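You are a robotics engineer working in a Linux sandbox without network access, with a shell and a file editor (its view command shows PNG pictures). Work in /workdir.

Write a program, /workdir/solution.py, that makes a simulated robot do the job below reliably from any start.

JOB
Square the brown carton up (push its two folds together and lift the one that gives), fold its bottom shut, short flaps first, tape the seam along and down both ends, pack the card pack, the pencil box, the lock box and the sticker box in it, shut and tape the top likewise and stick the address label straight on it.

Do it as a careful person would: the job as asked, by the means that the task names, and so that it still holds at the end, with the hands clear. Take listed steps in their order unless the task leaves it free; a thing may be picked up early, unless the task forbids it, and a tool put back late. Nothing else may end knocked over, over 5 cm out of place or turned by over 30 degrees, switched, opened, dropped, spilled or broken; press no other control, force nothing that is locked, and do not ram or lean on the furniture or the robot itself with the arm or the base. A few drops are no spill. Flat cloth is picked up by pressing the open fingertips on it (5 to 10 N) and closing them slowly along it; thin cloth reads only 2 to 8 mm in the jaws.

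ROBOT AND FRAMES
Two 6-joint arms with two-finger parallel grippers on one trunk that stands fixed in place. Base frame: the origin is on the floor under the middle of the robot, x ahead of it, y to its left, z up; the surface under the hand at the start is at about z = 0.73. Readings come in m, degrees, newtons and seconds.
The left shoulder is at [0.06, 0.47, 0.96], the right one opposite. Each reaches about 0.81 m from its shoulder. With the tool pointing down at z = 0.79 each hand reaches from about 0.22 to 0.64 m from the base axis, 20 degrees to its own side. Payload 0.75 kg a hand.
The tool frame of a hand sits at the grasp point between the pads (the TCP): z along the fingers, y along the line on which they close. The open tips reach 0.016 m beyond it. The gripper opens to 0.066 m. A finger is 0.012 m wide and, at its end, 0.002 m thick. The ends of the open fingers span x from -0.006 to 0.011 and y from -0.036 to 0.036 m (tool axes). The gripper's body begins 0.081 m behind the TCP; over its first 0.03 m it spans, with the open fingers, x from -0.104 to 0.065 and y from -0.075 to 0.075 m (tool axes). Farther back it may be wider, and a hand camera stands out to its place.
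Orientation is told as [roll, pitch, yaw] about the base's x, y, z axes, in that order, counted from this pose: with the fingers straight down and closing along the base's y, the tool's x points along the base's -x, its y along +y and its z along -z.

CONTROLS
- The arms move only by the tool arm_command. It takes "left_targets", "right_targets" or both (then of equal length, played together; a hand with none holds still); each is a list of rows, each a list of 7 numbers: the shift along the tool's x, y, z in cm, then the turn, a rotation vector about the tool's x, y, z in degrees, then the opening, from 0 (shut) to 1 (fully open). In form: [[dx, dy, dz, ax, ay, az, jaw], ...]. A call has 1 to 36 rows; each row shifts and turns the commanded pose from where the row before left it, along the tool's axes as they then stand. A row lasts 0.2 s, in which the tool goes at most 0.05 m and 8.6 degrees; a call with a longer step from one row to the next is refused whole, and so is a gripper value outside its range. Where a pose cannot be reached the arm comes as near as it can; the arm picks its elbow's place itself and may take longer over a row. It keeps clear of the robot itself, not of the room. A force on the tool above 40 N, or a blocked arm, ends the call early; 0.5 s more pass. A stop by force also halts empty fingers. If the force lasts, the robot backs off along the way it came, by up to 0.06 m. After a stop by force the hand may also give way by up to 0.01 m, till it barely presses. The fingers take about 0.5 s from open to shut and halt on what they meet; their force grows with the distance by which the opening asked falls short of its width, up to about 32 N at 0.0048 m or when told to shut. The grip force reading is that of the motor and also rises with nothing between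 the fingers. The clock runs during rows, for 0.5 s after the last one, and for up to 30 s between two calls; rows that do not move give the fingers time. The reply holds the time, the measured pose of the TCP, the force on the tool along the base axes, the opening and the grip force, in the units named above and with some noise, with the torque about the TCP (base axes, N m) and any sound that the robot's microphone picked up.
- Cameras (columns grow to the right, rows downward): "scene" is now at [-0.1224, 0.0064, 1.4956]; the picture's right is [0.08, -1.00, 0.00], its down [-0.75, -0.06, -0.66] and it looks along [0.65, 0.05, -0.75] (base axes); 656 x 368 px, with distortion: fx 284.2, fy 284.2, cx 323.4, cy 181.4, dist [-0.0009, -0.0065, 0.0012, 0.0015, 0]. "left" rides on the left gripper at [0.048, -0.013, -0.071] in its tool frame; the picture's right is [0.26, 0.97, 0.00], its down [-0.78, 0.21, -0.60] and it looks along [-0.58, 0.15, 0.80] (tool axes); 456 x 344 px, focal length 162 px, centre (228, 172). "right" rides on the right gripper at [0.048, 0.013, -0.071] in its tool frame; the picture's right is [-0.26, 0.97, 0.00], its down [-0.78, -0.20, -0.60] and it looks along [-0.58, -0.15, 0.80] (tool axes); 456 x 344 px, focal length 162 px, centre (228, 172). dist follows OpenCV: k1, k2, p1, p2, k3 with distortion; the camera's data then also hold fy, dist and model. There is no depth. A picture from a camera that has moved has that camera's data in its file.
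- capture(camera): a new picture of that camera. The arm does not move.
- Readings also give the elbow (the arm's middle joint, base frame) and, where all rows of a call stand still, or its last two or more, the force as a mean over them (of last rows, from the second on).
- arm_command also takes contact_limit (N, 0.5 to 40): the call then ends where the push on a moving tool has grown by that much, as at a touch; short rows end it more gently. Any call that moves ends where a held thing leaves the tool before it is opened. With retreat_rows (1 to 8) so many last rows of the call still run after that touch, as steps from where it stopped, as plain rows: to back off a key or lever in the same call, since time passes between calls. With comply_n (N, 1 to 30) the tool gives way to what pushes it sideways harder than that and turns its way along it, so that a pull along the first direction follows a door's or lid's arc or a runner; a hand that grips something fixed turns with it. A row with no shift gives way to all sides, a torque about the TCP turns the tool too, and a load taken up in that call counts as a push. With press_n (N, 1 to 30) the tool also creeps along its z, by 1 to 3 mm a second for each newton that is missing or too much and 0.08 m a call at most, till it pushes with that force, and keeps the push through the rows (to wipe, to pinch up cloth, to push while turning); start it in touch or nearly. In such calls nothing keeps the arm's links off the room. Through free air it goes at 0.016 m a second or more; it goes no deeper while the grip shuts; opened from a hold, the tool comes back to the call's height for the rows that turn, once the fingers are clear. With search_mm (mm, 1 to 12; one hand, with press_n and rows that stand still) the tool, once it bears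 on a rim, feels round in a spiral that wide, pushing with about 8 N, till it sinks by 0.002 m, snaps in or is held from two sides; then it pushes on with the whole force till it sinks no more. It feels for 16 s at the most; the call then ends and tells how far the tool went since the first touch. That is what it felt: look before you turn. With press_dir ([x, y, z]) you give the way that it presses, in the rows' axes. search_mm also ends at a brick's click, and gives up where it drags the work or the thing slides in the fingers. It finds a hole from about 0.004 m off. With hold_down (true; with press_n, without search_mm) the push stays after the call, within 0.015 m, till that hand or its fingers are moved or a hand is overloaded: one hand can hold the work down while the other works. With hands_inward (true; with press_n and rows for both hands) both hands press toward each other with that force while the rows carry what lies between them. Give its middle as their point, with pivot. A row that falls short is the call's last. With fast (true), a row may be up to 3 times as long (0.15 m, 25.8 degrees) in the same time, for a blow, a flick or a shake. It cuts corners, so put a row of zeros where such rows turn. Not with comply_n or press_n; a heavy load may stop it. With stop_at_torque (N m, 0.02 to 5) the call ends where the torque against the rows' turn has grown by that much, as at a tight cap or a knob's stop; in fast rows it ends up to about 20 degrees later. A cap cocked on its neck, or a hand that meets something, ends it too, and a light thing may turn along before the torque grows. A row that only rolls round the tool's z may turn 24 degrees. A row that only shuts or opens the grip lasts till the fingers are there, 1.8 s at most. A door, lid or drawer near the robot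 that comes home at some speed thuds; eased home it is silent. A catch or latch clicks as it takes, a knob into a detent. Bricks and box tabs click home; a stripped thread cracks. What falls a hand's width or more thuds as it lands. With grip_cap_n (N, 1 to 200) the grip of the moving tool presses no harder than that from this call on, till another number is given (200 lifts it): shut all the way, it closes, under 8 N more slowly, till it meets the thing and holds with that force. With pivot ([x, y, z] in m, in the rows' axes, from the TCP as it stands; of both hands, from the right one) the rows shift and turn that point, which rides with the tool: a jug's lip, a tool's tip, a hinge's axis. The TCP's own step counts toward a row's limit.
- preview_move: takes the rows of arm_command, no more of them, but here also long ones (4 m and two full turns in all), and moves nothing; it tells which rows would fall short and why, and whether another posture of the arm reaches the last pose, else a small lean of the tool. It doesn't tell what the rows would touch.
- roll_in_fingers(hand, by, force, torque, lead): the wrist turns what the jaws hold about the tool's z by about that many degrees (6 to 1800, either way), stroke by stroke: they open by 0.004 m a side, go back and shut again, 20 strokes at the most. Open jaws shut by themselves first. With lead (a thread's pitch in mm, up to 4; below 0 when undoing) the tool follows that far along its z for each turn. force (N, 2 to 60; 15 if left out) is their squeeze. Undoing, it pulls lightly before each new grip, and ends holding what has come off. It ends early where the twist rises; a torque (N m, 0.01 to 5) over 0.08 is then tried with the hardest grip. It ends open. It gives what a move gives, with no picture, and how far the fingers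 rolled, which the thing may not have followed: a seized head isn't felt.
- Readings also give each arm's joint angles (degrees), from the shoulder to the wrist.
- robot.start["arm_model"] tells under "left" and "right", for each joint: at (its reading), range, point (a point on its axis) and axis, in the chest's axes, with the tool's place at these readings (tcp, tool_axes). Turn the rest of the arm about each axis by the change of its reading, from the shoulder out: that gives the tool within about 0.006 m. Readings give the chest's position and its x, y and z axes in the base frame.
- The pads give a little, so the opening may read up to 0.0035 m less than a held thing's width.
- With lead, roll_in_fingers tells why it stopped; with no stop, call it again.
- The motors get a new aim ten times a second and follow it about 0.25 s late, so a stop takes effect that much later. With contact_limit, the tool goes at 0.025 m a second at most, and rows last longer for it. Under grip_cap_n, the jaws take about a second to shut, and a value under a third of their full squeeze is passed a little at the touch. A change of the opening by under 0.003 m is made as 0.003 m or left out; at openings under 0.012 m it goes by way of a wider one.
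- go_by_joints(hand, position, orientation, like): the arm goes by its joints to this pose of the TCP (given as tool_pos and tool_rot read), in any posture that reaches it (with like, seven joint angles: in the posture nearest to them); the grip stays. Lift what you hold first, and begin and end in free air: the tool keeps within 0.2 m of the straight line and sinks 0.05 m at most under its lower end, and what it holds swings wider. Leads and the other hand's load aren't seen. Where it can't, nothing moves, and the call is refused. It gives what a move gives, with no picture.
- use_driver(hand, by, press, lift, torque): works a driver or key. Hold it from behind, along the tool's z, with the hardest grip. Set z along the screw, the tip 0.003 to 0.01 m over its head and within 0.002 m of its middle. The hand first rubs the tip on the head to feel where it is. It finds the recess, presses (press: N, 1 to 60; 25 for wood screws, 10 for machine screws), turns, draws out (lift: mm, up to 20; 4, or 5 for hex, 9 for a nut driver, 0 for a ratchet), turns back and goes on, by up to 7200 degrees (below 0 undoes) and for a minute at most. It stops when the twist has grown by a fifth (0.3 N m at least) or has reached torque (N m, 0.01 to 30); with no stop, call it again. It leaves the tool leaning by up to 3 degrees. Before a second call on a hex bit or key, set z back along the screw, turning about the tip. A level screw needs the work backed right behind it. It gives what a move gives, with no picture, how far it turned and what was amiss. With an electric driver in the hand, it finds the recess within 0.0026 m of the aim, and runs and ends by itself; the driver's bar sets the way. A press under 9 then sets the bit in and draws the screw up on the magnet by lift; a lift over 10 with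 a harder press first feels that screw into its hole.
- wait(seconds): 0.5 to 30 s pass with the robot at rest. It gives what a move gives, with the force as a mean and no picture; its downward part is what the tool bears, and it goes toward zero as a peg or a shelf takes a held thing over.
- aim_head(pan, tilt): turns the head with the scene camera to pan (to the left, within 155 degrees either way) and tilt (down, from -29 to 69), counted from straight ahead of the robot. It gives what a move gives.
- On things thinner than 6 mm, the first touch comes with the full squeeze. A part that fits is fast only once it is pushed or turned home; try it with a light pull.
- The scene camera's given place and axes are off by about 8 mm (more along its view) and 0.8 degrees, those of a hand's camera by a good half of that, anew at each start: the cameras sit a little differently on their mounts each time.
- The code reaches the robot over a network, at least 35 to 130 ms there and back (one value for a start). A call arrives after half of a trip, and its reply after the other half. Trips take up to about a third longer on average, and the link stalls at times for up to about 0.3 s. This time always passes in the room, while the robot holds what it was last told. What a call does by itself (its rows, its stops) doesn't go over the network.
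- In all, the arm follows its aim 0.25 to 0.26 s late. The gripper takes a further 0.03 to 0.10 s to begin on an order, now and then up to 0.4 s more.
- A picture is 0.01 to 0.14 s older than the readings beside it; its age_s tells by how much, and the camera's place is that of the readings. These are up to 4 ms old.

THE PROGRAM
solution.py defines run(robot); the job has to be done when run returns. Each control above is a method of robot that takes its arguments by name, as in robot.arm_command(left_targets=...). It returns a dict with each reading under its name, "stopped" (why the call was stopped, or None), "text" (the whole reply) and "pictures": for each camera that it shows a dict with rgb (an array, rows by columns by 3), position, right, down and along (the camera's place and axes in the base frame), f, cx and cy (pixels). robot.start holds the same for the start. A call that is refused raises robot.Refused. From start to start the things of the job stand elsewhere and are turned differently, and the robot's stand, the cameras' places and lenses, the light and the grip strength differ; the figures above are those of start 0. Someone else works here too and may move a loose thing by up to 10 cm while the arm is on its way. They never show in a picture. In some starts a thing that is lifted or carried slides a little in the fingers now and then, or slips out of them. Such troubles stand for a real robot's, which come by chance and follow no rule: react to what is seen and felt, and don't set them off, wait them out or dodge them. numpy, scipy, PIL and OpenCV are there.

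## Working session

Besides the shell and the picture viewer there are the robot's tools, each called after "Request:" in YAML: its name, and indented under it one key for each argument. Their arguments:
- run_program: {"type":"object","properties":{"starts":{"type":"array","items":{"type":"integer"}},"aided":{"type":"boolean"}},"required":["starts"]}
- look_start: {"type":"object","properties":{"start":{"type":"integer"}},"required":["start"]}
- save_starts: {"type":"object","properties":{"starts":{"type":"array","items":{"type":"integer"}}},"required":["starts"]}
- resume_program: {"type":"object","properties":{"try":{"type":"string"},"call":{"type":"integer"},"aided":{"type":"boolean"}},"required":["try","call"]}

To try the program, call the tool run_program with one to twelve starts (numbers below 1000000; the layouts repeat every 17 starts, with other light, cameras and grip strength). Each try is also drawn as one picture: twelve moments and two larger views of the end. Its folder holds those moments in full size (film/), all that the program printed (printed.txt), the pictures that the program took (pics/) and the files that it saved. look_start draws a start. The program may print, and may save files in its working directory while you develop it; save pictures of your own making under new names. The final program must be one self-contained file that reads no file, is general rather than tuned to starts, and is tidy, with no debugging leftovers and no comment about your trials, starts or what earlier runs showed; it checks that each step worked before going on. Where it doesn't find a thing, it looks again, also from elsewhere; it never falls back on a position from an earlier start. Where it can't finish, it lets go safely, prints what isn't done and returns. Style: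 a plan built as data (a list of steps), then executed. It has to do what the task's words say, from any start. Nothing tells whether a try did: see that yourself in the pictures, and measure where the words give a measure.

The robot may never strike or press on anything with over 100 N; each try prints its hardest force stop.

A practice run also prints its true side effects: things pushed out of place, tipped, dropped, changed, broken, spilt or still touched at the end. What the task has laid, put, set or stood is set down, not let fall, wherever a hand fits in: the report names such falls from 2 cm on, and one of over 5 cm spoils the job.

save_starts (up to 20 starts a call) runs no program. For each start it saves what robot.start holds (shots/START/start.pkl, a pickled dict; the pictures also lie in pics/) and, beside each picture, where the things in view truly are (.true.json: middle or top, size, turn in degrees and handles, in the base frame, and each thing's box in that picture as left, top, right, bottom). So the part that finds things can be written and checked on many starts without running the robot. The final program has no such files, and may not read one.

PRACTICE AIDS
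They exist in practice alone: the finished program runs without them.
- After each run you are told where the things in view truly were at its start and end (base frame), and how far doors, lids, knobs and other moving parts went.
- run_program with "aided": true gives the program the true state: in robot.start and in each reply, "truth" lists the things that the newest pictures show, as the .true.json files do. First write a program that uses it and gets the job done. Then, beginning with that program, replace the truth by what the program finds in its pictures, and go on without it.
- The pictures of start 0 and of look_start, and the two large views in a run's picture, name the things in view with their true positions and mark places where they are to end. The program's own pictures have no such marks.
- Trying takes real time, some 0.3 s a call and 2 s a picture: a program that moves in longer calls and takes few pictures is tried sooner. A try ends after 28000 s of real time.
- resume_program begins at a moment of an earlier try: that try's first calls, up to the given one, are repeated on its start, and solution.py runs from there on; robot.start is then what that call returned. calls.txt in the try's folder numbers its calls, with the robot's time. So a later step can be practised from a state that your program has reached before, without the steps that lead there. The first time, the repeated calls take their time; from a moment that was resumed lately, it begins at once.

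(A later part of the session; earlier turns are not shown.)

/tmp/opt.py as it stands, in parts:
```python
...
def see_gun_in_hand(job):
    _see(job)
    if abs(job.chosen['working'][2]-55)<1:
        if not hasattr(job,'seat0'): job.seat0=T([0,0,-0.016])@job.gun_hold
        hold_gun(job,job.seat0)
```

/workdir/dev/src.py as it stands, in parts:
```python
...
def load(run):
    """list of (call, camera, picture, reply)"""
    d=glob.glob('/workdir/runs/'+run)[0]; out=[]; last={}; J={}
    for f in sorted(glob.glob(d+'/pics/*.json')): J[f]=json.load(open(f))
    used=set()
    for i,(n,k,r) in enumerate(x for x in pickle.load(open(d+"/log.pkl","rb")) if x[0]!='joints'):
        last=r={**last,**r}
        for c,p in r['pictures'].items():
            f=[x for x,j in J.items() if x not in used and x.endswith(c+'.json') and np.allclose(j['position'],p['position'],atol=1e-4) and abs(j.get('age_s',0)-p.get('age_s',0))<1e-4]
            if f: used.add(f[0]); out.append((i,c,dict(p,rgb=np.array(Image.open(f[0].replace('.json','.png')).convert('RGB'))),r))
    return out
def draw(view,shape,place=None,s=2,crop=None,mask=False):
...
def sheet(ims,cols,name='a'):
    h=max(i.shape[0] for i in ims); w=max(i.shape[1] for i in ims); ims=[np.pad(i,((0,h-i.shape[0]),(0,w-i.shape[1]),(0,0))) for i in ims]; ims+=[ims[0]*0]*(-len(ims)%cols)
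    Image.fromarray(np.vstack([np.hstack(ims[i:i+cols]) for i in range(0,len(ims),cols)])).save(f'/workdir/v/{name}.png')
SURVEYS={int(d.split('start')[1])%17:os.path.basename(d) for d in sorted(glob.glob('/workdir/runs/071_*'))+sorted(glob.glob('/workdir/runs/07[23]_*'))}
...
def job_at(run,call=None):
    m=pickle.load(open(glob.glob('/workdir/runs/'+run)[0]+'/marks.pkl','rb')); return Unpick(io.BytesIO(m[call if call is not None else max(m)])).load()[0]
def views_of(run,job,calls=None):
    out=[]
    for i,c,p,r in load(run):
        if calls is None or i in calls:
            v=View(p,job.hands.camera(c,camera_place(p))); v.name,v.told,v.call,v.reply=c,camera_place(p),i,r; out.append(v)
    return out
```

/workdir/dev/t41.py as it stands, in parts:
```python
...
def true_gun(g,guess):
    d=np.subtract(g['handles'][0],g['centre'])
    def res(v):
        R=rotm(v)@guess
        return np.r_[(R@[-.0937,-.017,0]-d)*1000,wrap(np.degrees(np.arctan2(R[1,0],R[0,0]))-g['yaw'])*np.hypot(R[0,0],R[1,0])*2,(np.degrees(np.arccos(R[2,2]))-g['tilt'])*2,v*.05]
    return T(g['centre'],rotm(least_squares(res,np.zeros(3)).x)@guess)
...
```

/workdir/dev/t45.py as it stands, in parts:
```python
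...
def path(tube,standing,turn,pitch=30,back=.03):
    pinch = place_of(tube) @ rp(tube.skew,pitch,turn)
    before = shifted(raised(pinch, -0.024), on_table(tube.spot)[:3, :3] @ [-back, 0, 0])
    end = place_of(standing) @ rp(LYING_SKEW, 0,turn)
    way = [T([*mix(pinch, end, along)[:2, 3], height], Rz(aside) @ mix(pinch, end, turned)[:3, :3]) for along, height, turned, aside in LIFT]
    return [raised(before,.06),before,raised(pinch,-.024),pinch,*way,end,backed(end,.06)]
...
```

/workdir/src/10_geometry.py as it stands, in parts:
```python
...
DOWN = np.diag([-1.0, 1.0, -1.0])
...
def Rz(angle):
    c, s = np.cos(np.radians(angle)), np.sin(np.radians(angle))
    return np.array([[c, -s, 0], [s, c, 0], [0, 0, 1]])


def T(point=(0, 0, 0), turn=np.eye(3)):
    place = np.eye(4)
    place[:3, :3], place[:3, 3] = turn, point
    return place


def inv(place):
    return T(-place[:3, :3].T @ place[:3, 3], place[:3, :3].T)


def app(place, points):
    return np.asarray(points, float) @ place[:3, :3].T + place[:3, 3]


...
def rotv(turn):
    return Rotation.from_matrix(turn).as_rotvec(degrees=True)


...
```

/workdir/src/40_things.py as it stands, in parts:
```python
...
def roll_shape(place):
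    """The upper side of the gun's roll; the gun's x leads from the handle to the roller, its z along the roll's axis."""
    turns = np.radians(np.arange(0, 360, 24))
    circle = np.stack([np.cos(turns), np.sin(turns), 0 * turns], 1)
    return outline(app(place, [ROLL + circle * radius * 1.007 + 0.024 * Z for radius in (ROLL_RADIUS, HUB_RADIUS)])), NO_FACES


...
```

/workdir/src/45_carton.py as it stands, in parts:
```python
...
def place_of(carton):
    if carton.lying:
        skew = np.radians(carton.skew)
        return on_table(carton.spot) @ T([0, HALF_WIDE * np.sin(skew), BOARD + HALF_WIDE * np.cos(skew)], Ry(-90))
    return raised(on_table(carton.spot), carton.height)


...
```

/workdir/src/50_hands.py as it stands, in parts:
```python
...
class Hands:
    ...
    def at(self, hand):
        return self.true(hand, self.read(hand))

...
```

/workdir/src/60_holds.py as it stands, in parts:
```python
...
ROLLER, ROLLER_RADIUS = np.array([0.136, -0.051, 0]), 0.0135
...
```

Request:
resume_program:
  try: "135_start90"
  call: 169
  aided: true

```text
start 90: the program ran to its end; ended at 520 s after 179 calls; force stops 0; side effects: parcel gun is still touched; parcel back bottom is still touched; parcel front bottom is still touched; picture: runs/141_start90/film.png
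truly, at the start (base frame, m): card pack middle [0.358, 0.052, 0.742], turned -109.0 degrees; brown carton inside top [0.397, -0.175, 0.808], turned -90.0 degrees; pencil box middle [0.478, 0.019, 0.739], turned 134.0 degrees; lock box middle [0.33, 0.179, 0.746], turned 126.0 degrees; sticker box middle [0.502, 0.18, 0.744], turned 69.0 degrees; address label middle [0.58, 0.06, 0.806], turned -90.0 degrees; brown carton left wall middle [0.437, -0.145, 0.738], turned to 2.0 degrees (shut 90.0, open 0.0); brown carton left bottom flap middle [0.357, -0.145, 0.738], turned to 0.0 degrees (shut 90.0, open 0.0); brown carton front bottom flap middle [0.353, -0.175, 0.732], turned to 0.0 degrees (shut 90.0, open 0.0); brown carton back wall middle [0.437, -0.325, 0.741], turned to 178.0 degrees (shut 90.0, open 0.0); brown carton back bottom flap middle [0.353, -0.325, 0.741], turned to 0.0 degrees (shut 90.0, open 0.0); brown carton left top flap middle [0.517, -0.145, 0.738], turned to 0.0 degrees (shut 90.0, open 0.0); brown carton front top flap middle [0.521, -0.175, 0.732], turned to 0.0 degrees (shut 90.0, open 0.0); brown carton back top flap middle [0.521, -0.325, 0.741], turned to 0.0 degrees (shut 90.0, open 0.0); red tape gun middle [0.456, -0.576, 0.759], turned 10.0 degrees; label feeder middle [0.633, 0.06, 0.767], turned -90.0 degrees
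truly, at the end (base frame, m): brown carton middle [0.328, -0.171, 0.853], turned -33.0 degrees; card pack middle [0.615, 0.22, 0.742], turned 0.0 degrees; brown carton inside top [0.369, -0.106, 0.893], turned -33.0 degrees; pencil box middle [0.419, 0.205, 0.739], turned 90.0 degrees; lock box middle [0.509, 0.264, 0.746], turned 1.0 degrees; sticker box middle [0.502, 0.18, 0.744], turned 69.0 degrees; address label middle [0.58, 0.06, 0.806], turned -90.0 degrees; brown carton left bottom flap middle [0.313, -0.071, 0.894], turned to 90.0 degrees (shut 90.0, open 0.0); brown carton front bottom flap middle [0.348, -0.138, 0.901], turned to 87.0 degrees (shut 90.0, open 0.0); brown carton back bottom flap middle [0.396, -0.077, 0.899], turned to 90.3 degrees (shut 90.0, open 0.0); brown carton left wall middle [0.283, -0.05, 0.851], turned to 87.4 degrees (shut 90.0, open 0.0); red tape gun middle [0.484, -0.193, 0.987], turned -26.0 degrees; brown carton back wall middle [0.417, -0.045, 0.853], turned to 92.6 degrees (shut 90.0, open 0.0); brown carton left top flap middle [0.284, -0.05, 0.771], turned to -0.0 degrees (shut 90.0, open 0.0); brown carton front top flap middle [0.329, -0.171, 0.77], turned to 0.6 degrees (shut 90.0, open 0.0); label feeder middle [0.633, 0.06, 0.767], turned -90.0 degrees
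truly, parts that move: brown carton left wall turns from 90 (shut) to 0 (open) degrees: 2 at the start, 2 to 135 on the way, 87.4 at the end; brown carton left bottom flap turns from 90 (shut) to 0 (open) degrees: 0 at the start, -3.6 to 111.8 on the way, 90 at the end; brown carton front bottom flap turns from 90 (shut) to 0 (open) degrees: 0 at the start, -13.1 to 90.3 on the way, 87 at the end; brown carton back wall turns from 90 (shut) to 0 (open) degrees: 178 at the start, 45 to 178 on the way, 92.6 at the end; brown carton back bottom flap turns from 90 (shut) to 0 (open) degrees: 0 at the start, -14.2 to 90.3 on the way, 90.3 at the end; brown carton left top flap turns from 90 (shut) to 0 (open) degrees: 0 at the start, 0 to 0 on the way, -0 at the end; brown carton front top flap turns from 90 (shut) to 0 (open) degrees: 0 at the start, -0.6 to 7.5 on the way, 0.6 at the end; brown carton back top flap turns from 90 (shut) to 0 (open) degrees: 0 at the start, -2.2 to 4.9 on the way, 0.3 at the end
```

```bash
cd /workdir && cut -c1-200 runs/141_start90/log.txt | head -70; grep -n "Trouble" runs/140_start88/log.txt runs/141_start90/log.txt
```

```text
== 169 [9] tape the bottom
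#170 345s tape:travel r 492,-203,1137 e -1,-1,2 F -6,-3,-9 g 21.8 | 
#174 347s tape:move r 496,-179,1058 e 1,-2,4 F 0,-0,-0 g 21.8 | 
#175 348s tape:settle r 495,-176,1054 e -0,1,-0 F 1,-0,-2 g 21.8 | 
#176 349s brace:move l 344,-95,914 e 13,-9,52 F 10,-9,22 g 5.3 | 
#177 F14 ask 4.0 f 3.3 g 21.8 est 2,-123,11  
#178 F14 ask 5.0 f 4.1 g 21.8 est -1,-121,9  
#179 F14 ask 6.0 f 5.0 g 22.1 est -2,-123,10  
#180 F14 ask 7.0 f 5.4 g 23.1 est 1,-130,14  
#181 F-7 ask 7.0 f 5.8 g 23.8 est 2,-128,-4  
#182 F14 ask 6.4 f 6.0 g 23.8 est -2,-126,10  
#183 F36 ask 5.8 f 5.4 g 24.1 est -0,-127,35  
#184 359s begin:move r 505,-169,1053 e 3,-6,-1 F -5,-4,-4 g 22.4 | 
#185 F14 ask 4.0 f 3.5 g 22.4 est 15,-124,9  
#186 F14 ask 4.8 f 5.2 g 22.4 est 13,-121,8  
#187 F14 ask 5.6 f 5.4 g 22.8 est 13,-126,10  
#188 F-7 ask 5.6 f 5.4 g 23.1 est 18,-127,-1  
#189 F14 ask 5.6 f 5.1 g 23.4 est 14,-126,10  
#190 F36 ask 5.6 f 4.8 g 23.8 est 15,-127,35  
#191 368s begin:move r 490,-192,1050 e 4,-5,-5 F 9,3,-4 g 22.1 | 
#192 F14 ask 4.0 f 2.7 g 22.1 est -14,-120,9  
#193 F14 ask 5.0 f 4.6 g 22.4 est -15,-124,10  
#194 F14 ask 5.8 f 6.3 g 22.8 est -15,-124,12  
#195 F-7 ask 5.8 f 5.4 g 23.1 est -13,-126,-3  
#196 F14 ask 5.8 f 5.1 g 23.1 est -16,-124,11  
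#197 F36 ask 5.8 f 4.8 g 23.4 est -14,-120,33  
Trouble in the step 'tape the bottom': no tape comes off the roll
   TRUE at trouble BBF=90 FBF=87 FTF=2 LBF=90 LW=88 |roller 16,-124,39 t 77 gz 2,-9 H -43,-12,-10 0,-42,-9 M -0.86
   TRUE recovered BBF=90 FBF=87 FTF=2 LBF=90 LW=88 |roller 16,-124,39 t 77 gz 2,-9 H -43,-12,-10 0,-42,-9 M -0.86
   OWN at 372,-121,56 skew -2 flaps 90,90,90,90 0.122 False
== 199 [9] tape the bottom
#200 377s tape:travel r 504,-188,1135 e -2,-4,0 F -7,-2,-7 g 21.8 | 
#204 379s tape:move r 495,-176,1057 e -1,-2,3 F 1,0,-1 g 21.8 | 
#205 380s tape:settle r 496,-174,1051 e -1,0,-4 F -4,-2,-3 g 21.8 | 
#206 381s tape:settle r 494,-173,1050 e -2,1,-4 F -0,0,-7 g 21.8 | 
#207 382s brace:move l 344,-94,914 e 12,-11,52 F 7,-8,22 g 5.3 | 
#208 F14 ask 4.0 f 2.7 g 21.8 est 1,-123,10  
#209 F14 ask 5.0 f 3.8 g 21.8 est -0,-119,10  
#210 F14 ask 6.0 f 4.5 g 22.1 est -1,-119,12  
#211 F14 ask 7.0 f 4.8 g 22.8 est -3,-123,11  
#212 F-7 ask 7.0 f 5.6 g 23.8 est 2,-124,-2  
#213 F14 ask 6.4 f 5.6 g 23.8 est -1,-120,11  
#214 F36 ask 5.8 f 6.1 g 23.8 est -1,-119,35  
#215 392s begin:move r 506,-164,1054 e 2,-5,-1 F -5,-3,-5 g 22.1 | 
#216 F14 ask 4.0 f 3.3 g 22.1 est 16,-117,9  
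#217 F14 ask 5.0 f 5.0 g 22.4 est 13,-118,8  
#218 F14 ask 5.8 f 5.0 g 23.1 est 15,-122,13  
#219 F-7 ask 5.8 f 5.3 g 23.4 est 17,-121,-3  
#220 F14 ask 5.8 f 5.1 g 23.4 est 14,-119,9  
#221 F36 ask 5.8 f 5.8 g 23.4 est 15,-118,33  
#222 401s begin:move r 490,-186,1052 e 3,-2,-3 F 9,4,-4 g 22.1 | 
#223 F14 ask 4.0 f 3.5 g 22.1 est -14,-117,11  
#224 F14 ask 5.0 f 4.1 g 22.1 est -14,-114,11  
#225 F14 ask 6.0 f 5.1 g 22.4 est -15,-115,12  
#226 F14 ask 6.8 f 7.2 g 23.4 est -18,-120,11  
#227 F-7 ask 6.8 f 6.6 g 23.4 est -13,-117,-1  
#229 F14 ask 6.8 f 6.4 g 23.8 est -16,-119,12 |roller 13,-123,10 t 80 gz 3,-8 c 372,-109,57 rip
#230 F36 ask 6.2 f 6.1 g 23.8 est -15,-118,34  
Trouble in the step 'tape the bottom': no tape comes off the roll
   TRUE at trouble BBF=90 FBF=87 LBF=90 LW=87 |roller 12,-123,32 t 78 gz 2,-8 H -51,-12,-12 2,-40,-11 M -1.12
   TRUE recovered BBF=90 FBF=87 LBF=90 LW=87 |roller 12,-123,32 t 78 gz 2,-8 H -51,-12,-12 2,-40,-11 M -1.12
   OWN at 373,-118,56 skew -2 flaps 90,90,90,90 0.122 False
== 232 [9] tape the bottom
#233 410s tape:travel r 507,-184,1136 e 0,-3,1 F -6,-2,-6 g 21.8 | rip
#237 413s tape:move r 496,-174,1058 e 0,-1,4 F 1,-0,-1 g 21.8 | snap
#238 414s tape:settle r 497,-173,1054 e 1,0,-0 F 1,0,-0 g 21.8 | 
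#239 415s brace:move l 344,-91,914 e 11,-10,52 F 9,-9,21 g 5.3 | 
#240 F14 ask 4.0 f 0.8 g 21.8 est 5,-118,12  
#241 F14 ask 5.0 f 3.3 g 21.8 est -1,-114,9  
#242 F14 ask 6.0 f 4.6 g 22.1 est -0,-114,10  
runs/141_start90/log.txt:27:Trouble in the step 'tape the bottom': no tape comes off the roll
runs/141_start90/log.txt:59:Trouble in the step 'tape the bottom': no tape comes off the roll
runs/141_start90/log.txt:92:Trouble in the step 'tape the bottom': no tape comes off the roll
runs/141_start90/log.txt:126:Trouble in the step 'tape the bottom': no tape comes off the roll
runs/141_start90/log.txt:163:Trouble in the step 'tape the bottom': the carton has given way under the roller
```

```bash
cd /workdir && for d in runs/12[189]_* runs/135_*; do grep -A12 "\] take the tape gun" $d/log.txt | grep -E "take_gun:grip|TRUE " | sed -E 's/.*take_gun:grip r ([-0-9,]+) e ([-0-9,]+) F ([-0-9,]+).*/\1 e \2 F \3/; s/.* H /H /' | tr '\n' ' ' | cut -c1-170 | sed "s|^|$(basename $d) |"; echo; done | grep H; grep -n "def gun_state" -A10 dev/wrap.py; sed -n 1,9p runs/135_start90/log.txt | cut -c1-220
```

```text
121_start52 427,-626,756 e 3,-2,2 F -3,1,6 H -44,-20,-7 1,-53,-1 M 0.17 432,-627,754 e 1,-3,1 F -3,1,4 H -47,-20,-8 -0,-52,0 M 0.18 
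121_start53 389,-603,755 e 2,-3,1 F -3,2,3 H -43,-19,-7 3,-52,-1 M -0.10 390,-600,754 e 2,-5,0 F 1,1,1 H -44,-19,-8 1,-52,0 M -0.05 
121_start54 411,-612,753 e 1,-3,-1 F -2,2,4 H -37,-17,-9 -0,-51,0 M 0.17 
121_start55 375,-553,754 e -1,-4,-2 F -2,1,5 H -38,-19,-8 1,-50,-1 M 0.11 390,-546,754 e 2,-1,-1 F -1,0,5 H -35,-19,-7 1,-50,-0 M 0.12 
121_start57 445,-631,754 e -0,-1,-2 F -4,0,2 H -41,-14,-8 -0,-45,1 M 0.11 449,-628,756 e 2,0,1 F -3,3,1 H -38,-14,-4 1,-42,0 M 0.06 
121_start59 464,-555,754 e 0,-1,-2 F -2,2,3 H -49,-20,-8 -0,-52,-0 M 0.08 478,-556,759 e 5,-1,3 F -2,1,3 H -44,-20,-1 -1,-37,1 M 0.03 
121_start60 373,-609,751 e -0,-3,-1 F -2,2,5 H -44,-17,-11 0,-49,0 M 0.03 
121_start61 386,-530,753 e 2,-3,-0 F -3,0,2 H -41,-19,-7 -2,-41,0 M 0.10 
121_start62 397,-398,754 e -3,3,-1 F -3,-1,5 H -47,-17,-8 0,-51,-1 M 0.03 405,-407,753 e -1,-1,-2 F -3,-0,4 H -47,-18,-9 -1,-51,0 M 0.09 
121_start63 355,-508,753 e 1,-1,-0 F -3,0,1 H -57,-23,-13 2,-51,-2 M 0.13 
121_start65 460,-504,758 e 1,-1,-1 F -3,0,4 H -52,-19,-4 -1,-42,-1 M 0.05 
128_start61 381,-528,751 e -3,-1,-3 F -3,1,2 H -46,-18,-11 0,-49,-0 M 0.10 392,-524,754 e 1,-0,0 F -3,1,2 H -43,-18,-8 2,-48,-1 M 0.10 
128_start64 437,-597,751 e 0,2,-3 F -3,1,3 H -48,-17,-13 3,-50,-2 M 0.02 453,-593,753 e 3,-1,-1 F -3,0,3 H -48,-17,-11 3,-51,-1 M -0.03 
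128_start66 376,-647,755 e 2,-1,1 F -2,1,2 H -35,-15,-6 0,-41,1 M 0.02 375,-644,752 e 1,0,-2 F -2,2,4 H -35,-15,-8 1,-40,1 M 0.06 
128_start67 418,-527,755 e 3,3,0 F -4,-0,5 H -35,-15,-4 0,-52,0 M 0.11 417,-536,755 e 1,1,0 F -5,1,3 H -37,-16,-5 -2,-51,0 M 0.11 
128_start68 380,-489,751 e 1,1,-1 F -3,-0,5 H -50,-18,-11 1,-49,-1 M 0.15 388,-487,752 e 2,-1,-1 F -5,2,6 H -48,-18,-10 0,-45,-1 M 0.09 
128_start69 423,-627,754 e 1,-1,-0 F -5,4,6 H -46,-18,-7 -0,-41,-1 M 0.20 432,-626,756 e 1,1,1 F -3,3,4 H -45,-18,-5 1,-40,-1 M 0.14 
128_start70 388,-600,756 e 2,-0,0 F -2,2,3 H -41,-19,-6 1,-47,0 M -0.09 394,-593,755 e 2,-3,-1 F -3,0,4 H -42,-18,-5 -1,-43,1 M -0.07 
128_start71 410,-612,752 e 1,-1,1 F -2,1,2 H -38,-17,-9 1,-50,-0 M 0.16 421,-609,750 e -1,-2,-1 F -4,2,3 H -40,-18,-12 0,-49,-0 M 0.18 
128_start73 417,-601,753 e 0,1,-0 F -4,2,3 H -45,-20,-8 -2,-43,0 M 0.11 422,-601,755 e 3,1,2 F -4,1,4 H -42,-20,-6 -1,-40,0 M 0.12 
128_start74 443,-634,756 e 1,-3,-1 F -3,1,4 H -45,-14,-6 1,-51,0 M 0.07 448,-627,758 e 2,-1,2 F -3,2,3 H -41,-15,-3 -1,-38,1 M 0.06 
128_start75 421,-652,754 e 1,-2,-3 F -2,2,4 H -41,-18,-7 1,-42,-1 M 0.07 422,-647,758 e 1,-1,1 F -4,3,5 H -41,-18,-2 0,-36,0 M 0.09 
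129_start55 377,-549,754 e 2,1,-1 F -4,1,4 H -35,-19,-7 2,-50,-0 M 0.15 377,-547,755 e 1,-1,0 F -1,0,1 H -36,-19,-5 -1,-51,1 M 0.10 
129_start69 423,-629,753 e 1,-3,-0 F -2,3,4 H -47,-19,-8 -1,-41,-1 M 0.19 430,-631,752 e 1,-2,-2 F -3,1,4 H -46,-19,-8 -1,-41,-0 M 0.18 
129_start72 371,-549,755 e -1,1,-2 F -2,0,5 H -41,-19,-7 0,-51,0 M 0.14 379,-550,756 e 1,-1,-0 F -2,0,4 H -38,-18,-4 -1,-43,0 M 0.10 
129_start76 460,-557,754 e -1,-1,-2 F -2,2,1 H -53,-20,-10 -1,-50,-0 M 0.09 469,-558,753 e 2,-1,-2 F -4,2,2 H -49,-21,-10 -2,-50,0 M 0.07 
129_start77 372,-609,753 e -0,-2,-1 F -1,2,4 H -46,-18,-11 2,-50,-1 M 0.02 375,-605,754 e -1,-1,-1 F -2,2,5 H -46,-18,-9 -0,-51,0 M -0.01 
129_start79 400,-400,755 e 1,-0,-1 F -4,-0,6 H -45,-18,-8 -0,-52,0 M 0.04 402,-407,752 e -2,-1,-4 F -2,0,5 H -48,-18,-10 -0,-50,-1 M 0.08 
129_start80 354,-507,754 e -0,-0,-1 F -3,-0,5 H -58,-22,-8 0,-40,-2 M 0.12 357,-507,755 e 1,-1,0 F -4,-1,7 H -56,-22,-6 -0,-39,-2 M 0.08 
129_start81 438,-601,753 e 1,1,-3 F -3,0,3 H -49,-19,-10 1,-52,-1 M 0.01 439,-597,758 e 1,1,1 F -2,0,2 H -49,-18,-7 1,-54,-0 M -0.03 
129_start82 462,-504,757 e 1,-2,-1 F -6,-0,5 H -50,-18,-4 0,-41,-1 M 0.07 467,-504,759 e 4,-3,1 F -3,1,2 H -47,-18,-2 -0,-41,-1 M 0.04 
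129_start83 376,-647,754 e 1,-2,0 F -3,1,7 H -35,-14,-7 3,-51,-1 M 0.07 380,-647,753 e 2,-2,-0 F -1,2,4 H -35,-15,-7 -1,-51,1 M 0.04 
129_start84 415,-530,757 e 2,-1,0 F -3,0,4 H -35,-16,-2 -1,-36,1 M 0.13 419,-529,756 e 2,-3,-1 F -3,-0,3 H -36,-17,-4 -0,-42,0 M 0.14 
135_start85 381,-493,752 e 2,-2,-1 F -4,2,6 H -49,-19,-10 1,-44,-1 M 0.14 385,-495,753 e 2,-1,1 F -2,-0,4 H -49,-19,-10 -1,-47,-0 M 0.11 
135_start86 420,-626,753 e -1,-1,-2 F -2,3,3 H -51,-20,-10 1,-51,-1 M 0.22 425,-620,751 e -1,0,-4 F -4,1,4 H -51,-19,-13 1,-50,-1 M 0.21 
135_start90 420,-597,749 e 0,-2,-0 F -3,0,2 H -40,-19,-12 -1,-37,-0 M 0.09 420,-582,750 e 3,-0,1 F -4,1,2 H -37,-19,-11 0,-40,-1 M 0.12 
135_start91 445,-632,755 e 3,-0,-2 F -2,0,2 H -41,-14,26 3,-53,-2 M -0.06 
57:def gun_state(job):
58-    G = true_gun(job); H = inv(G) @ job.hands.at('right'); L = inv(true_place(job)) @ G
59-    return f"|roller {f0(app(L, ROLLER) * 1000)} t {np.degrees(np.arctan2(-L[2, 0], -L[1, 0])):.0f} gz {f0(np.degrees(L[1:3, 2]))} H {f0(H[:3, 3] * 1000)} {f0(rotv(H[:3, :3] @ Rz(180) @ DOWN))} M {job.hands.moment('right') @ place_of(job.carton)[:3, 0]:.2f}"
60-def state(tag=''):
61-    o = []
62-    for n, t in LOG.fresh.items():
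63-        if 'now' in t:
64-            if 'flap' in n and abs(t['now']) < 1.5 or ('back wall' in n or 'right wall' in n) and 'brown carton left wall' in LOG.fresh: continue
65-            o.append(''.join(w[0] for w in n.split()[2:]).upper() + f"={t['now']:.0f}")
66-    g = lambda n: np.array(LOG.fresh['brown carton ' + n]['centre'])
67-    for a, b, turn in (('left wall', 'right wall', -90), ('left top flap', 'right top flap', -90), ('left bottom flap', 'right bottom flap', -90)):
== 0 [0] look over the table
#2 4s survey:travel l 348,360,1001 e 1,-0,7 F 4,-2,1 g 66.0 | r 348,-360,1001 e 1,1,7 F 5,3,1 g 66.0 | 
#6 10s survey:travel l 462,147,904 e 1,0,-0 F -7,3,0 g 66.0 | r 468,-134,909 e 1,0,0 F -10,-6,-1 g 66.0 | 
#9 14s survey:travel l 288,106,998 e -1,0,-3 F 2,-6,2 g 66.0 | r 422,-229,886 e -1,-0,-4 F 7,2,-2 g 66.0 | 
#13 25s survey:travel l 291,144,903 e -1,-1,0 F 2,-3,-3 g 66.0 | r 304,-202,887 e -0,-0,-0 F 4,2,-1 g 66.0 | 
#17 35s survey:travel l 422,66,958 e 1,-0,0 F -10,8,-1 g 66.0 | r 287,-154,983 e -0,-1,-2 F -1,-4,-3 g 66.0 | 
#20 40s survey:travel l 458,204,898 e -0,1,-3 F 6,-2,-2 g 66.0 | r 322,-124,964 e -0,0,-0 F -3,-5,-1 g 66.0 | 
#23 45s survey:travel l 290,72,974 e 1,-1,-1 F 2,-6,0 g 66.0 | r 463,-272,899 e -1,-1,-1 F -5,-0,2 g 66.0 | 
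== 25 [1] choose where to work
```

```bash
cd /workdir && grep -E "^== |TRUE|OWN" runs/135_start90/log.txt | cut -c1-150 | head -60; cat src/55_survey.py; cat dev/t42.py; sed -n 40,57p dev/wrap.py
```

```text
== 0 [0] look over the table
== 25 [1] choose where to work
== 25 [2] make room
== 74 [3] bring the flat carton into reach
== 84 [4] square the carton up
   TRUE  LW=67 at 427,-180,802 yaw -4
   OWN at 430,-155,-3 skew -24 flaps 1,-1,-0,-1
== 111 [5] stand it bottom up
   TRUE  BBF=-4 BW=106 RW=74
   OWN at 381,-124,11 skew -15 flaps -1,-0,1,-2
== 124 [6] fold the bottom's short flaps
   TRUE  BBF=-4 FBF=-2 LBF=112 LW=87 RBF=109 at 374,-115,851 yaw 54
   OWN at 380,-115,55 skew 0 flaps -1,102,1,102
== 132 [7] fold the bottom's long flaps
   TRUE  BBF=90 FBF=87 FTF=4 LBF=90 LW=87 at 375,-115,772 yaw 57
   OWN at 372,-121,56 skew -1 flaps 90,90,90,90
== 162 [8] take the tape gun
   TRUE  BBF=90 FBF=87 FTF=4 LBF=90 LW=87 |roller -280,-449,-20 t 3 gz -2,57 H -40,-19,-12 -1,-37,-0 M 0.09
   OWN at 372,-121,56 skew -1 flaps 90,90,90,90
== 169 [9] tape the bottom
   TRUE  BBF=90 FBF=90 LW=88 |roller -14,150,139 t 52 gz -7,-2 H -41,-16,-9 -1,-39,3 M 0.25
   OWN at 373,-118,56 skew -2 flaps 90,90,90,90
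== 217 [10] put the gun back
   TRUE  LBF=90 LW=88
   OWN at 373,-118,56 skew -2 flaps 90,90,90,90
== 225 [11] check the bottom's strip
   TRUE  BBF=90 FBF=90 LBF=90 LW=88 RBF=90 at 374,-107,851 yaw 56
   OWN at 377,-113,57 skew -3 flaps 90,90,90,90
== 231 [12] keep the room free
   TRUE  BBF=90 FBF=90 LBF=90 LW=88 RBF=90 at 374,-107,851 yaw 56
   OWN at 377,-113,57 skew -3 flaps 90,90,90,90
== 233 [13] turn the carton over
   TRUE  FBF=90 LW=87 RBF=90 at 364,-25,777 yaw -33
   OWN at 364,-29,-32 skew 0 flaps -0,1,0,-1
== 252 [14] spread its long flaps
   TRUE  BTF=-26 FTF=-29 LW=87 RBF=90 at 358,-22,777 yaw -32
   OWN at 357,-25,-31 skew 0 flaps -29,0,-27,-1
== 265 [15] pack the card pack
   TRUE  BTF=-26 FBF=90 FTF=-29 LBF=90 LW=87 at 358,-22,777 yaw -32
   OWN at 358,-26,-31 skew 1 flaps -30,1,-27,-0
== 294 [16] pack the pencil box
   TRUE  BBF=90 BTF=-26 FTF=-29 LW=87 RBF=90 at 359,-23,777 yaw -32
   OWN at 358,-26,-32 skew 2 flaps -30,0,-27,-0
== 321 [17] pack the lock box
   TRUE  BBF=90 BTF=-26 FTF=-29 LW=87 RBF=90 at 359,-23,777 yaw -32
   OWN at 359,-27,-32 skew 2 flaps -30,0,-25,-0
== 348 [18] pack the sticker box
   TRUE  BTF=-26 FBF=90 FTF=-29 LBF=90 LW=87 at 359,-23,777 yaw -32
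   OWN at 359,-27,-32 skew 2 flaps -30,0,-25,-0
== 376 [19] fold the top's short flaps
   TRUE  BTF=-26 FTF=-29 LBF=90 LTF=110 LW=87 RBF=90 RTF=107 at 375,-111,777 yaw 53
   OWN at 380,-115,55 skew 0 flaps -30,102,-25,102
== 384 [20] fold the top's long flaps
   TRUE  BBF=90 BTF=87 FBF=90 FTF=90 LBF=90 LTF=90 LW=87 RTF=90 at 376,-114,819 yaw 53
   OWN at 375,-119,54 skew 0 flaps 90,90,90,90
== 414 [21] take the tape gun again
   TRUE  BTF=87 FBF=90 FTF=90 LBF=90 LTF=90 LW=87 RTF=90 at 376,-114,819 yaw 53 |roller -253,-456,49 t 6 gz -2,57 H -37,-19,-11 0,-40,-1 M 0.12
   OWN at 375,-119,54 skew 0 flaps 90,90,90,90
== 423 [22] tape the top
   TRUE  BTF=90 FBF=90 FTF=90 LBF=90 LTF=90 LW=87 RTF=90 at 369,-104,819 yaw 53 |roller -2,137,136 t 54 gz -1,-1 H -40,-17,-9 2,-50,4 M 0.21
# ---------------------------------------------------------------- tuning the arms and cameras to the things

SURVEY = {
    "left": [[24, 35, 78, 44, 73, -144], [65, 3, 101, -18, 59, -38], [51, 0, 144, 159, 20, -13],
             [40, 46, 41, 23, 99, 10], [13, 30, 98, 66, 69, 91], [64, 1, 114, -19, 29, 163]],
    "right": [[35, 44, 52, 12, 91, -117], [16, 25, 99, 45, 69, -59], [40, -3, 148, 131, 19, -16],
              [67, -2, 112, -30, 58, -57], [55, 6, 103, -6, 54, 58], [6, 30, 94, 53, 77, 104]],
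}
OFFSET_SPREAD = [1.0, 1.4, 1.4, 3.0, 2.5, 3.0]
MOUNT_SPREAD = [0.0025] * 3 + [0.35] * 3
SCENE_SPREAD = [0.006] * 3 + [0.8] * 3


def tune(hands, views, spots):
    """Sets the joints' offsets and the cameras' errors, and gives the things' true spots, that explain all views at once."""
    names, cameras = list(spots), ["scene", *SIDE]
    all_of = lambda places: joined([shape_of(name, spot) for name, spot in zip(names, places)])
    rough = np.array([spots[name] for name in names])
    offsets, shifts = {}, []
    for hand in SIDE:
        own = [view for view in views if view.name == hand]
        moved = lambda shift: rough + shift + np.radians(shift[2]) * (rough - rough.mean(0)) @ np.array([[0, 1, 0], [-1, 0, 0], [0, 0, 0]])
        fits = [Fit(own, lambda values: all_of(moved(values[6:])), [0] * 6 + start, OFFSET_SPREAD + [0.012, 0.012, 0.8],
                    lambda values: [hands.camera(hand, view.told, np.zeros(6), values[:6]) for view in own])
                for start in ([0, 0, 0], [0.012, 0, 0], [-0.012, 0, 0])]
        best = max(fits, key=lambda fit: fit.score)
        offsets[hand] = best.values[:6]
        shifts.append(moved(best.values[6:]))
    placed = np.mean(shifts, axis=0)
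    scene = [view for view in views if view.name == "scene"]
    error = Fit(scene, lambda values: all_of(placed), np.zeros(6), SCENE_SPREAD, lambda values: [nudged(view.told, values) for view in scene]).values

    def places(values):
        errors, turns = dict(zip(cameras, values[:18].reshape(3, 6))), dict(zip(SIDE, values[18:30].reshape(2, 6)))
        return [hands.camera(view.name, view.told, errors[view.name], turns.get(view.name)) for view in views]

    spread = SCENE_SPREAD + MOUNT_SPREAD * 2 + OFFSET_SPREAD * 2 + [0.02, 0.02, 10] * len(names)
    fit = Fit(views, lambda values: all_of(values[30:].reshape(-1, 3)), np.r_[np.zeros(30), placed.ravel()], spread, places,
              start=np.r_[error, np.zeros(12), offsets["left"], offsets["right"], placed.ravel()], rounds=5)
    if fit.score < 0.55:
        raise Trouble("the pictures of the three cameras do not agree")
    hands.camera_error = dict(zip(cameras, fit.values[:18].reshape(3, 6)))
    hands.offsets = dict(zip(SIDE, fit.values[18:30].reshape(2, 6)))
    hands.aim = {hand: hands.at(hand) for hand in SIDE}
    for view in views:
        view.place = hands.camera(view.name, view.told)
    return dict(zip(names, fit.values[30:].reshape(-1, 3)))


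import sys; sys.path.insert(0,'/workdir/dev')
from t41 import *
import t41
def mk(job,x):
    i,c,p,r=x; v=View(p,job.hands.camera(c,camera_place(p))); v.name,v.told,v.reply=c,camera_place(p),r; return v
res=[]
for run,side,job,looks in Unpick(open('/tmp/tapes.pkl','rb')).load():
    line=f'{run} {side:6}'; row=[]
    for look in looks[:2]:
        job.hands.reading=look[0][3]; V=[mk(job,x) for x in look]; it=iter(V); job.hands.view=lambda n:next(it)
        see_gun_in_hand(job); job.see_carton(shift=.005,flaps=1)
        F={t['name']:t for v in V for t in v.reply['truth']}
        G=job.hands.at('right')@inv(job.gun_hold); P=place_of(job.carton); Pt=true_place(job,F)
        if Pt is None or 'red tape gun' not in F: line+=' | -'; continue
        Gt=true_gun(F['red tape gun'],G[:3,:3]); ro=app(G,ROLLER); rt=app(Gt,ROLLER)
        ec=(app(inv(Pt),ro)-app(inv(P),ro))*1000; eg=(app(inv(Pt),rt)-app(inv(Pt),ro))*1000
        line+=' | carton %5.1f %5.1f gun %5.1f %5.1f %5.1f tot %5.1f turn %s'%(*ec[:2],*eg,ec[0]+eg[0],(Pt[:3,:3].T@rotv(Gt[:3,:3]@G[:3,:3].T)).round())
        row.append([ec[0],eg[0],ec[0]+eg[0]])
    print(line); res+=row[-1:]
print(np.mean(res,0),np.std(res,0))
JOB = [None]
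def true_gun(job):
    from scipy.optimize import least_squares
    g = LOG.fresh['red tape gun']; d = np.subtract(g['handles'][0], g['centre']); guess = (job.hands.at('right') @ inv(job.gun_hold))[:3, :3]
    def res(v):
        R = rotm(v) @ guess
        return np.r_[(R @ [-.0937, -.017, 0] - d) * 1000, wrap(np.degrees(np.arctan2(R[1, 0], R[0, 0])) - g['yaw']) * np.hypot(R[0, 0], R[1, 0]) * 2, (np.degrees(np.arccos(R[2, 2])) - g['tilt']) * 2, v * .05]
    return T(g['centre'], rotm(least_squares(res, np.zeros(3)).x) @ guess)
LASTP = [None]
def true_place(job):
    own = place_of(job.carton); F = LOG.fresh; g = lambda n: np.array(F['brown carton ' + n]['centre'])
    side = 'top' if job.carton.height == ON_BOTTOM else 'bottom'; a, b = f'front {side} flap', f'back {side} flap'
    if all('brown carton ' + n in F and F['brown carton ' + n]['now'] > 80 for n in (a, b)):
        d = g(a) - g(b); LASTP[0] = T([*(g(a) + g(b))[:2] / 2, own[2, 3]], Rz(job.carton.spot[2] + wrap(np.degrees(np.arctan2(d[1], d[0])) - job.carton.spot[2], 180)))
    if 'brown carton inside' in F:
        c = F['brown carton inside']; LASTP[0] = T([*c['top'][:2], own[2, 3]], Rz(job.carton.spot[2] + wrap(c['yaw'] + 90 - job.carton.spot[2], 180)))
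    return own if LASTP[0] is None else LASTP[0]
def gun_state(job):
```

```bash
cd /workdir && cat dev/t41.py; cat > dev/t46.py <<'E'
import sys; sys.path.insert(0,'/workdir/dev')
from t41 import *
def hs(H): return '%s %s'%((H[:3,3]*1000).round(),rotv(H[:3,:3]@Rz(180)@DOWN).round())
for run,mark,calls in (('135_start90',169,((171,172),(184,185))),('135_start90',423,((425,426),(438,439),(439,440)))):
    job=job_at(run,mark); print('start',hs(job.gun_hold))
    for cs in calls:
        V=views_of(run,job,cs)
        if [v.name for v in V]!=['right','scene']: continue
        job.hands.reading=V[0].reply; it=iter(V); job.hands.view=lambda n:next(it); see_gun_in_hand(job)
        F={t['name']:t for v in V for t in v.reply['truth']}; G=job.hands.at('right')@inv(job.gun_hold); Gt=true_gun(F['red tape gun'],G[:3,:3])
        print(cs,'own',hs(job.gun_hold),'true',hs(inv(Gt)@job.hands.at('right')),'roller err',(place_of(job.carton)[:3,:3].T@(app(Gt,ROLLER)-app(G,ROLLER))*1000).round())
        if cs[0]==171: sheet([draw(v,roll_shape(G),s=2) for v in V],2)
E
python3 dev/t46.py; grep -n "def roll_shape" -B12 -A16 src/40_things.py
```

```text
# lateral error of the roller at the two looks of each taping pass
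import sys,re; sys.path.insert(0,'/workdir/dev')
from src import *
from scipy.optimize import least_squares
def true_gun(g,guess):
    d=np.subtract(g['handles'][0],g['centre'])
    def res(v):
        R=rotm(v)@guess
        return np.r_[(R@[-.0937,-.017,0]-d)*1000,wrap(np.degrees(np.arctan2(R[1,0],R[0,0]))-g['yaw'])*np.hypot(R[0,0],R[1,0])*2,(np.degrees(np.arccos(R[2,2]))-g['tilt'])*2,v*.05]
    return T(g['centre'],rotm(least_squares(res,np.zeros(3)).x)@guess)
def true_place(job,F):
    own=place_of(job.carton); g=lambda n:np.array(F['brown carton '+n]['centre'])
    side='top' if job.carton.height==ON_BOTTOM else 'bottom'
    a,b=(F.get(f'brown carton {w} {side} flap') for w in ('front','back'))
    if a and b: return T([*np.add(a['pivot'],b['pivot'])[:2]/2,own[2,3]],Rz(job.carton.spot[2]+wrap(np.degrees(np.arctan2(a['axis'][1],a['axis'][0]))+90-job.carton.spot[2],180)))
def cases(globs):
  for d in sorted(sum((glob.glob('/workdir/runs/'+g) for g in globs),[])):
    run=d.split('/')[-1]; txt=open(d+'/log.txt').read(); L=None
    for m in re.finditer(r'== (\d+) \[\d+\] tape the (\w+)\n(.*?)\n== (\d+)',txt,re.S):
        if 'Trouble' in m[3]: continue
        L=L or load(run); a,b=int(m[1]),int(m[4]); job=job_at(run,a)
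        if not job.hands.load['right'].weight: continue
        pics=[x for x in L if a<x[0]<b]; looks=[]
        for k,x in enumerate(pics):
            if x[1]=='right': looks.append(pics[k:k+3])
        yield run,m[2],job,looks
if __name__=='__main__':
  out=[]
  for run,side,job,looks in cases(sys.argv[1:]):
    out.append((run,side,job,looks))
  import copyreg
  class Pick(pickle.Pickler):
    def persistent_id(s,o): return o.__name__ if isinstance(o,type) and globals().get(o.__name__) is o else None
  Pick(open('/tmp/tapes.pkl','wb')).dump(out); print(len(out))
start [-50. -18.  -2.] [ -0. -41.   0.]
(171, 172) own [-49. -18.  -7.] [  1. -32.  -0.] true [-38. -13. -10.] [  2. -37.  -2.] roller err [12.  5.  8.]
(184, 185) own [-52. -18.  -8.] [  0. -37.  -1.] true [-40. -13. -10.] [ -2. -40.  -0.] roller err [10.  5. 11.]
start [-50. -18.  -2.] [ -0. -41.   0.]
(438, 439) own [-49. -19. -10.] [  1. -48.  -1.] true [-39. -14.  -9.] [ -3. -49.   0.] roller err [ 6.  5. 10.]
61-    return np.zeros((0, 4, 3)), box_shape(place, FEEDER_SIZE)[1]
62-
63-
64-def flat_shape(place):
65-    """The flat carton; its place is under the middle of the lower long wall, y toward the left fold."""
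66-    lines = [[[x, y0, z0], [x, y1, z1]] for x in (-0.121, -0.044, 0.044, 0.121)
67-             for y0, z0, y1, z1 in ((0.104, 0.008, -0.044, 0.012), (-0.046, 0.012, -0.254, 0.012))]
68-    lines += [[[x0, y, z], [x1, y, z]] for y, z in ((0.105, 0.006), (-0.045, 0.012), (-0.255, 0.010))
69-              for x0, x1 in ((-0.121, -0.046), (-0.044, 0.044), (0.046, 0.121))]
70-    return plain(app(place, lines)), NO_FACES
71-
72-
73:def roll_shape(place):
74-    """The upper side of the gun's roll; the gun's x leads from the handle to the roller, its z along the roll's axis."""
75-    turns = np.radians(np.arange(0, 360, 24))
76-    circle = np.stack([np.cos(turns), np.sin(turns), 0 * turns], 1)
77-    return outline(app(place, [ROLL + circle * radius * 1.007 + 0.024 * Z for radius in (ROLL_RADIUS, HUB_RADIUS)])), NO_FACES
78-
79-
80-def gun_shape(place):
81-    return joined([roll_shape(place), box_shape(place @ HANDLE[0], HANDLE[1])])
82-
83-
84-def shape_of(name, spot):
85-    """A thing as it lies on the table."""
86-    place = on_table(spot)
87-    if name in ITEMS:
88-        return box_shape(place, ITEMS[name].size)
89-    return {"flat": flat_shape, "feeder": feeder_shape, "gun": lambda at: gun_shape(raised(at, GUN_HEIGHT))}[name](place)
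```

```bash
cd /workdir && cat > dev/t47.py <<'E'
import sys; sys.path.insert(0,'/workdir/dev')
from src import *
for k in range(17):
    d='/workdir/runs/'+SURVEYS[k]; L=pickle.load(open(d+'/log.pkl','rb')); g=None
    for e in L:
        if e[0]=='joints': continue
        for t in e[2].get('truth',[]):
            if t['name']=='red tape gun': g=t
    if g: print(k,g['size'],np.round(g['centre'],3),g['yaw'],(Rz(-g['yaw'])@np.subtract(g['handles'][0],g['centre'])*1000).round(1))
E
python3 dev/t47.py; grep -n "ROLL\b\|ROLL_RADIUS\|HANDLE =\|GUN_HEIGHT =" src/40_things.py | head
```

```text
0 [0.307, 0.125, 0.058] [ 0.426 -0.47   0.759] 3.0 [-93.1 -18.2   0. ]
1 [0.307, 0.125, 0.058] [ 0.472 -0.613  0.759] -8.0 [-93.4 -18.2   0. ]
2 [0.307, 0.125, 0.058] [ 0.409 -0.562  0.759] 36.0 [-93.1 -17.6   0. ]
3 [0.307, 0.125, 0.058] [ 0.448 -0.599  0.759] -7.0 [-93.6 -17.5   0. ]
4 [0.307, 0.125, 0.058] [ 0.406 -0.526  0.759] 10.0 [-93.4 -17.    0. ]
5 [0.307, 0.125, 0.058] [ 0.456 -0.576  0.759] 10.0 [-93.4 -17.    0. ]
6 [0.307, 0.125, 0.058] [ 0.48  -0.61   0.759] 11.0 [-94.  -17.4   0. ]
7 [0.307, 0.125, 0.058] [ 0.456 -0.626  0.759] 10.0 [-93.4 -17.    0. ]
8 [0.307, 0.125, 0.058] [ 0.506 -0.526  0.759] 10.0 [-93.4 -17.    0. ]
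9 [0.307, 0.125, 0.058] [ 0.406 -0.575  0.759] 22.0 [-93.3 -17.3   0. ]
10 [0.307, 0.125, 0.058] [ 0.425 -0.508  0.759] 1.0 [-93.3 -17.4   0. ]
11 [0.307, 0.125, 0.058] [ 0.44  -0.377  0.759] 9.0 [-92.9 -17.7   0. ]
12 [0.307, 0.125, 0.058] [ 0.406 -0.476  0.759] 10.0 [-93.4 -17.    0. ]
13 [0.307, 0.125, 0.058] [ 0.474 -0.565  0.759] 24.0 [-94.1 -17.2   0. ]
14 [0.307, 0.125, 0.058] [ 0.506 -0.476  0.759] 10.0 [-93.4 -17.    0. ]
15 [0.307, 0.125, 0.058] [ 0.406 -0.626  0.759] 10.0 [-93.4 -17.    0. ]
16 [0.307, 0.125, 0.058] [ 0.453 -0.524  0.759] -12.0 [-93.5 -16.8   0. ]
26:GUN_HEIGHT, ROLL, ROLL_RADIUS, HUB_RADIUS = 0.029, np.array([0.033, 0.007, 0]), 0.056, 0.038
27:HANDLE = T([-0.0905, -0.017, -0.015]), (0.125, 0.022, 0.03)
77:    return outline(app(place, [ROLL + circle * radius * 1.007 + 0.024 * Z for radius in (ROLL_RADIUS, HUB_RADIUS)])), NO_FACES
266:        return [(place @ T(ROLL), (0.112, 0.066, 0.058)), (place @ T(ROLL), (0.066, 0.112, 0.058)), (place @ T(ROLL), (0.094, 0.094, 0.058)),
```

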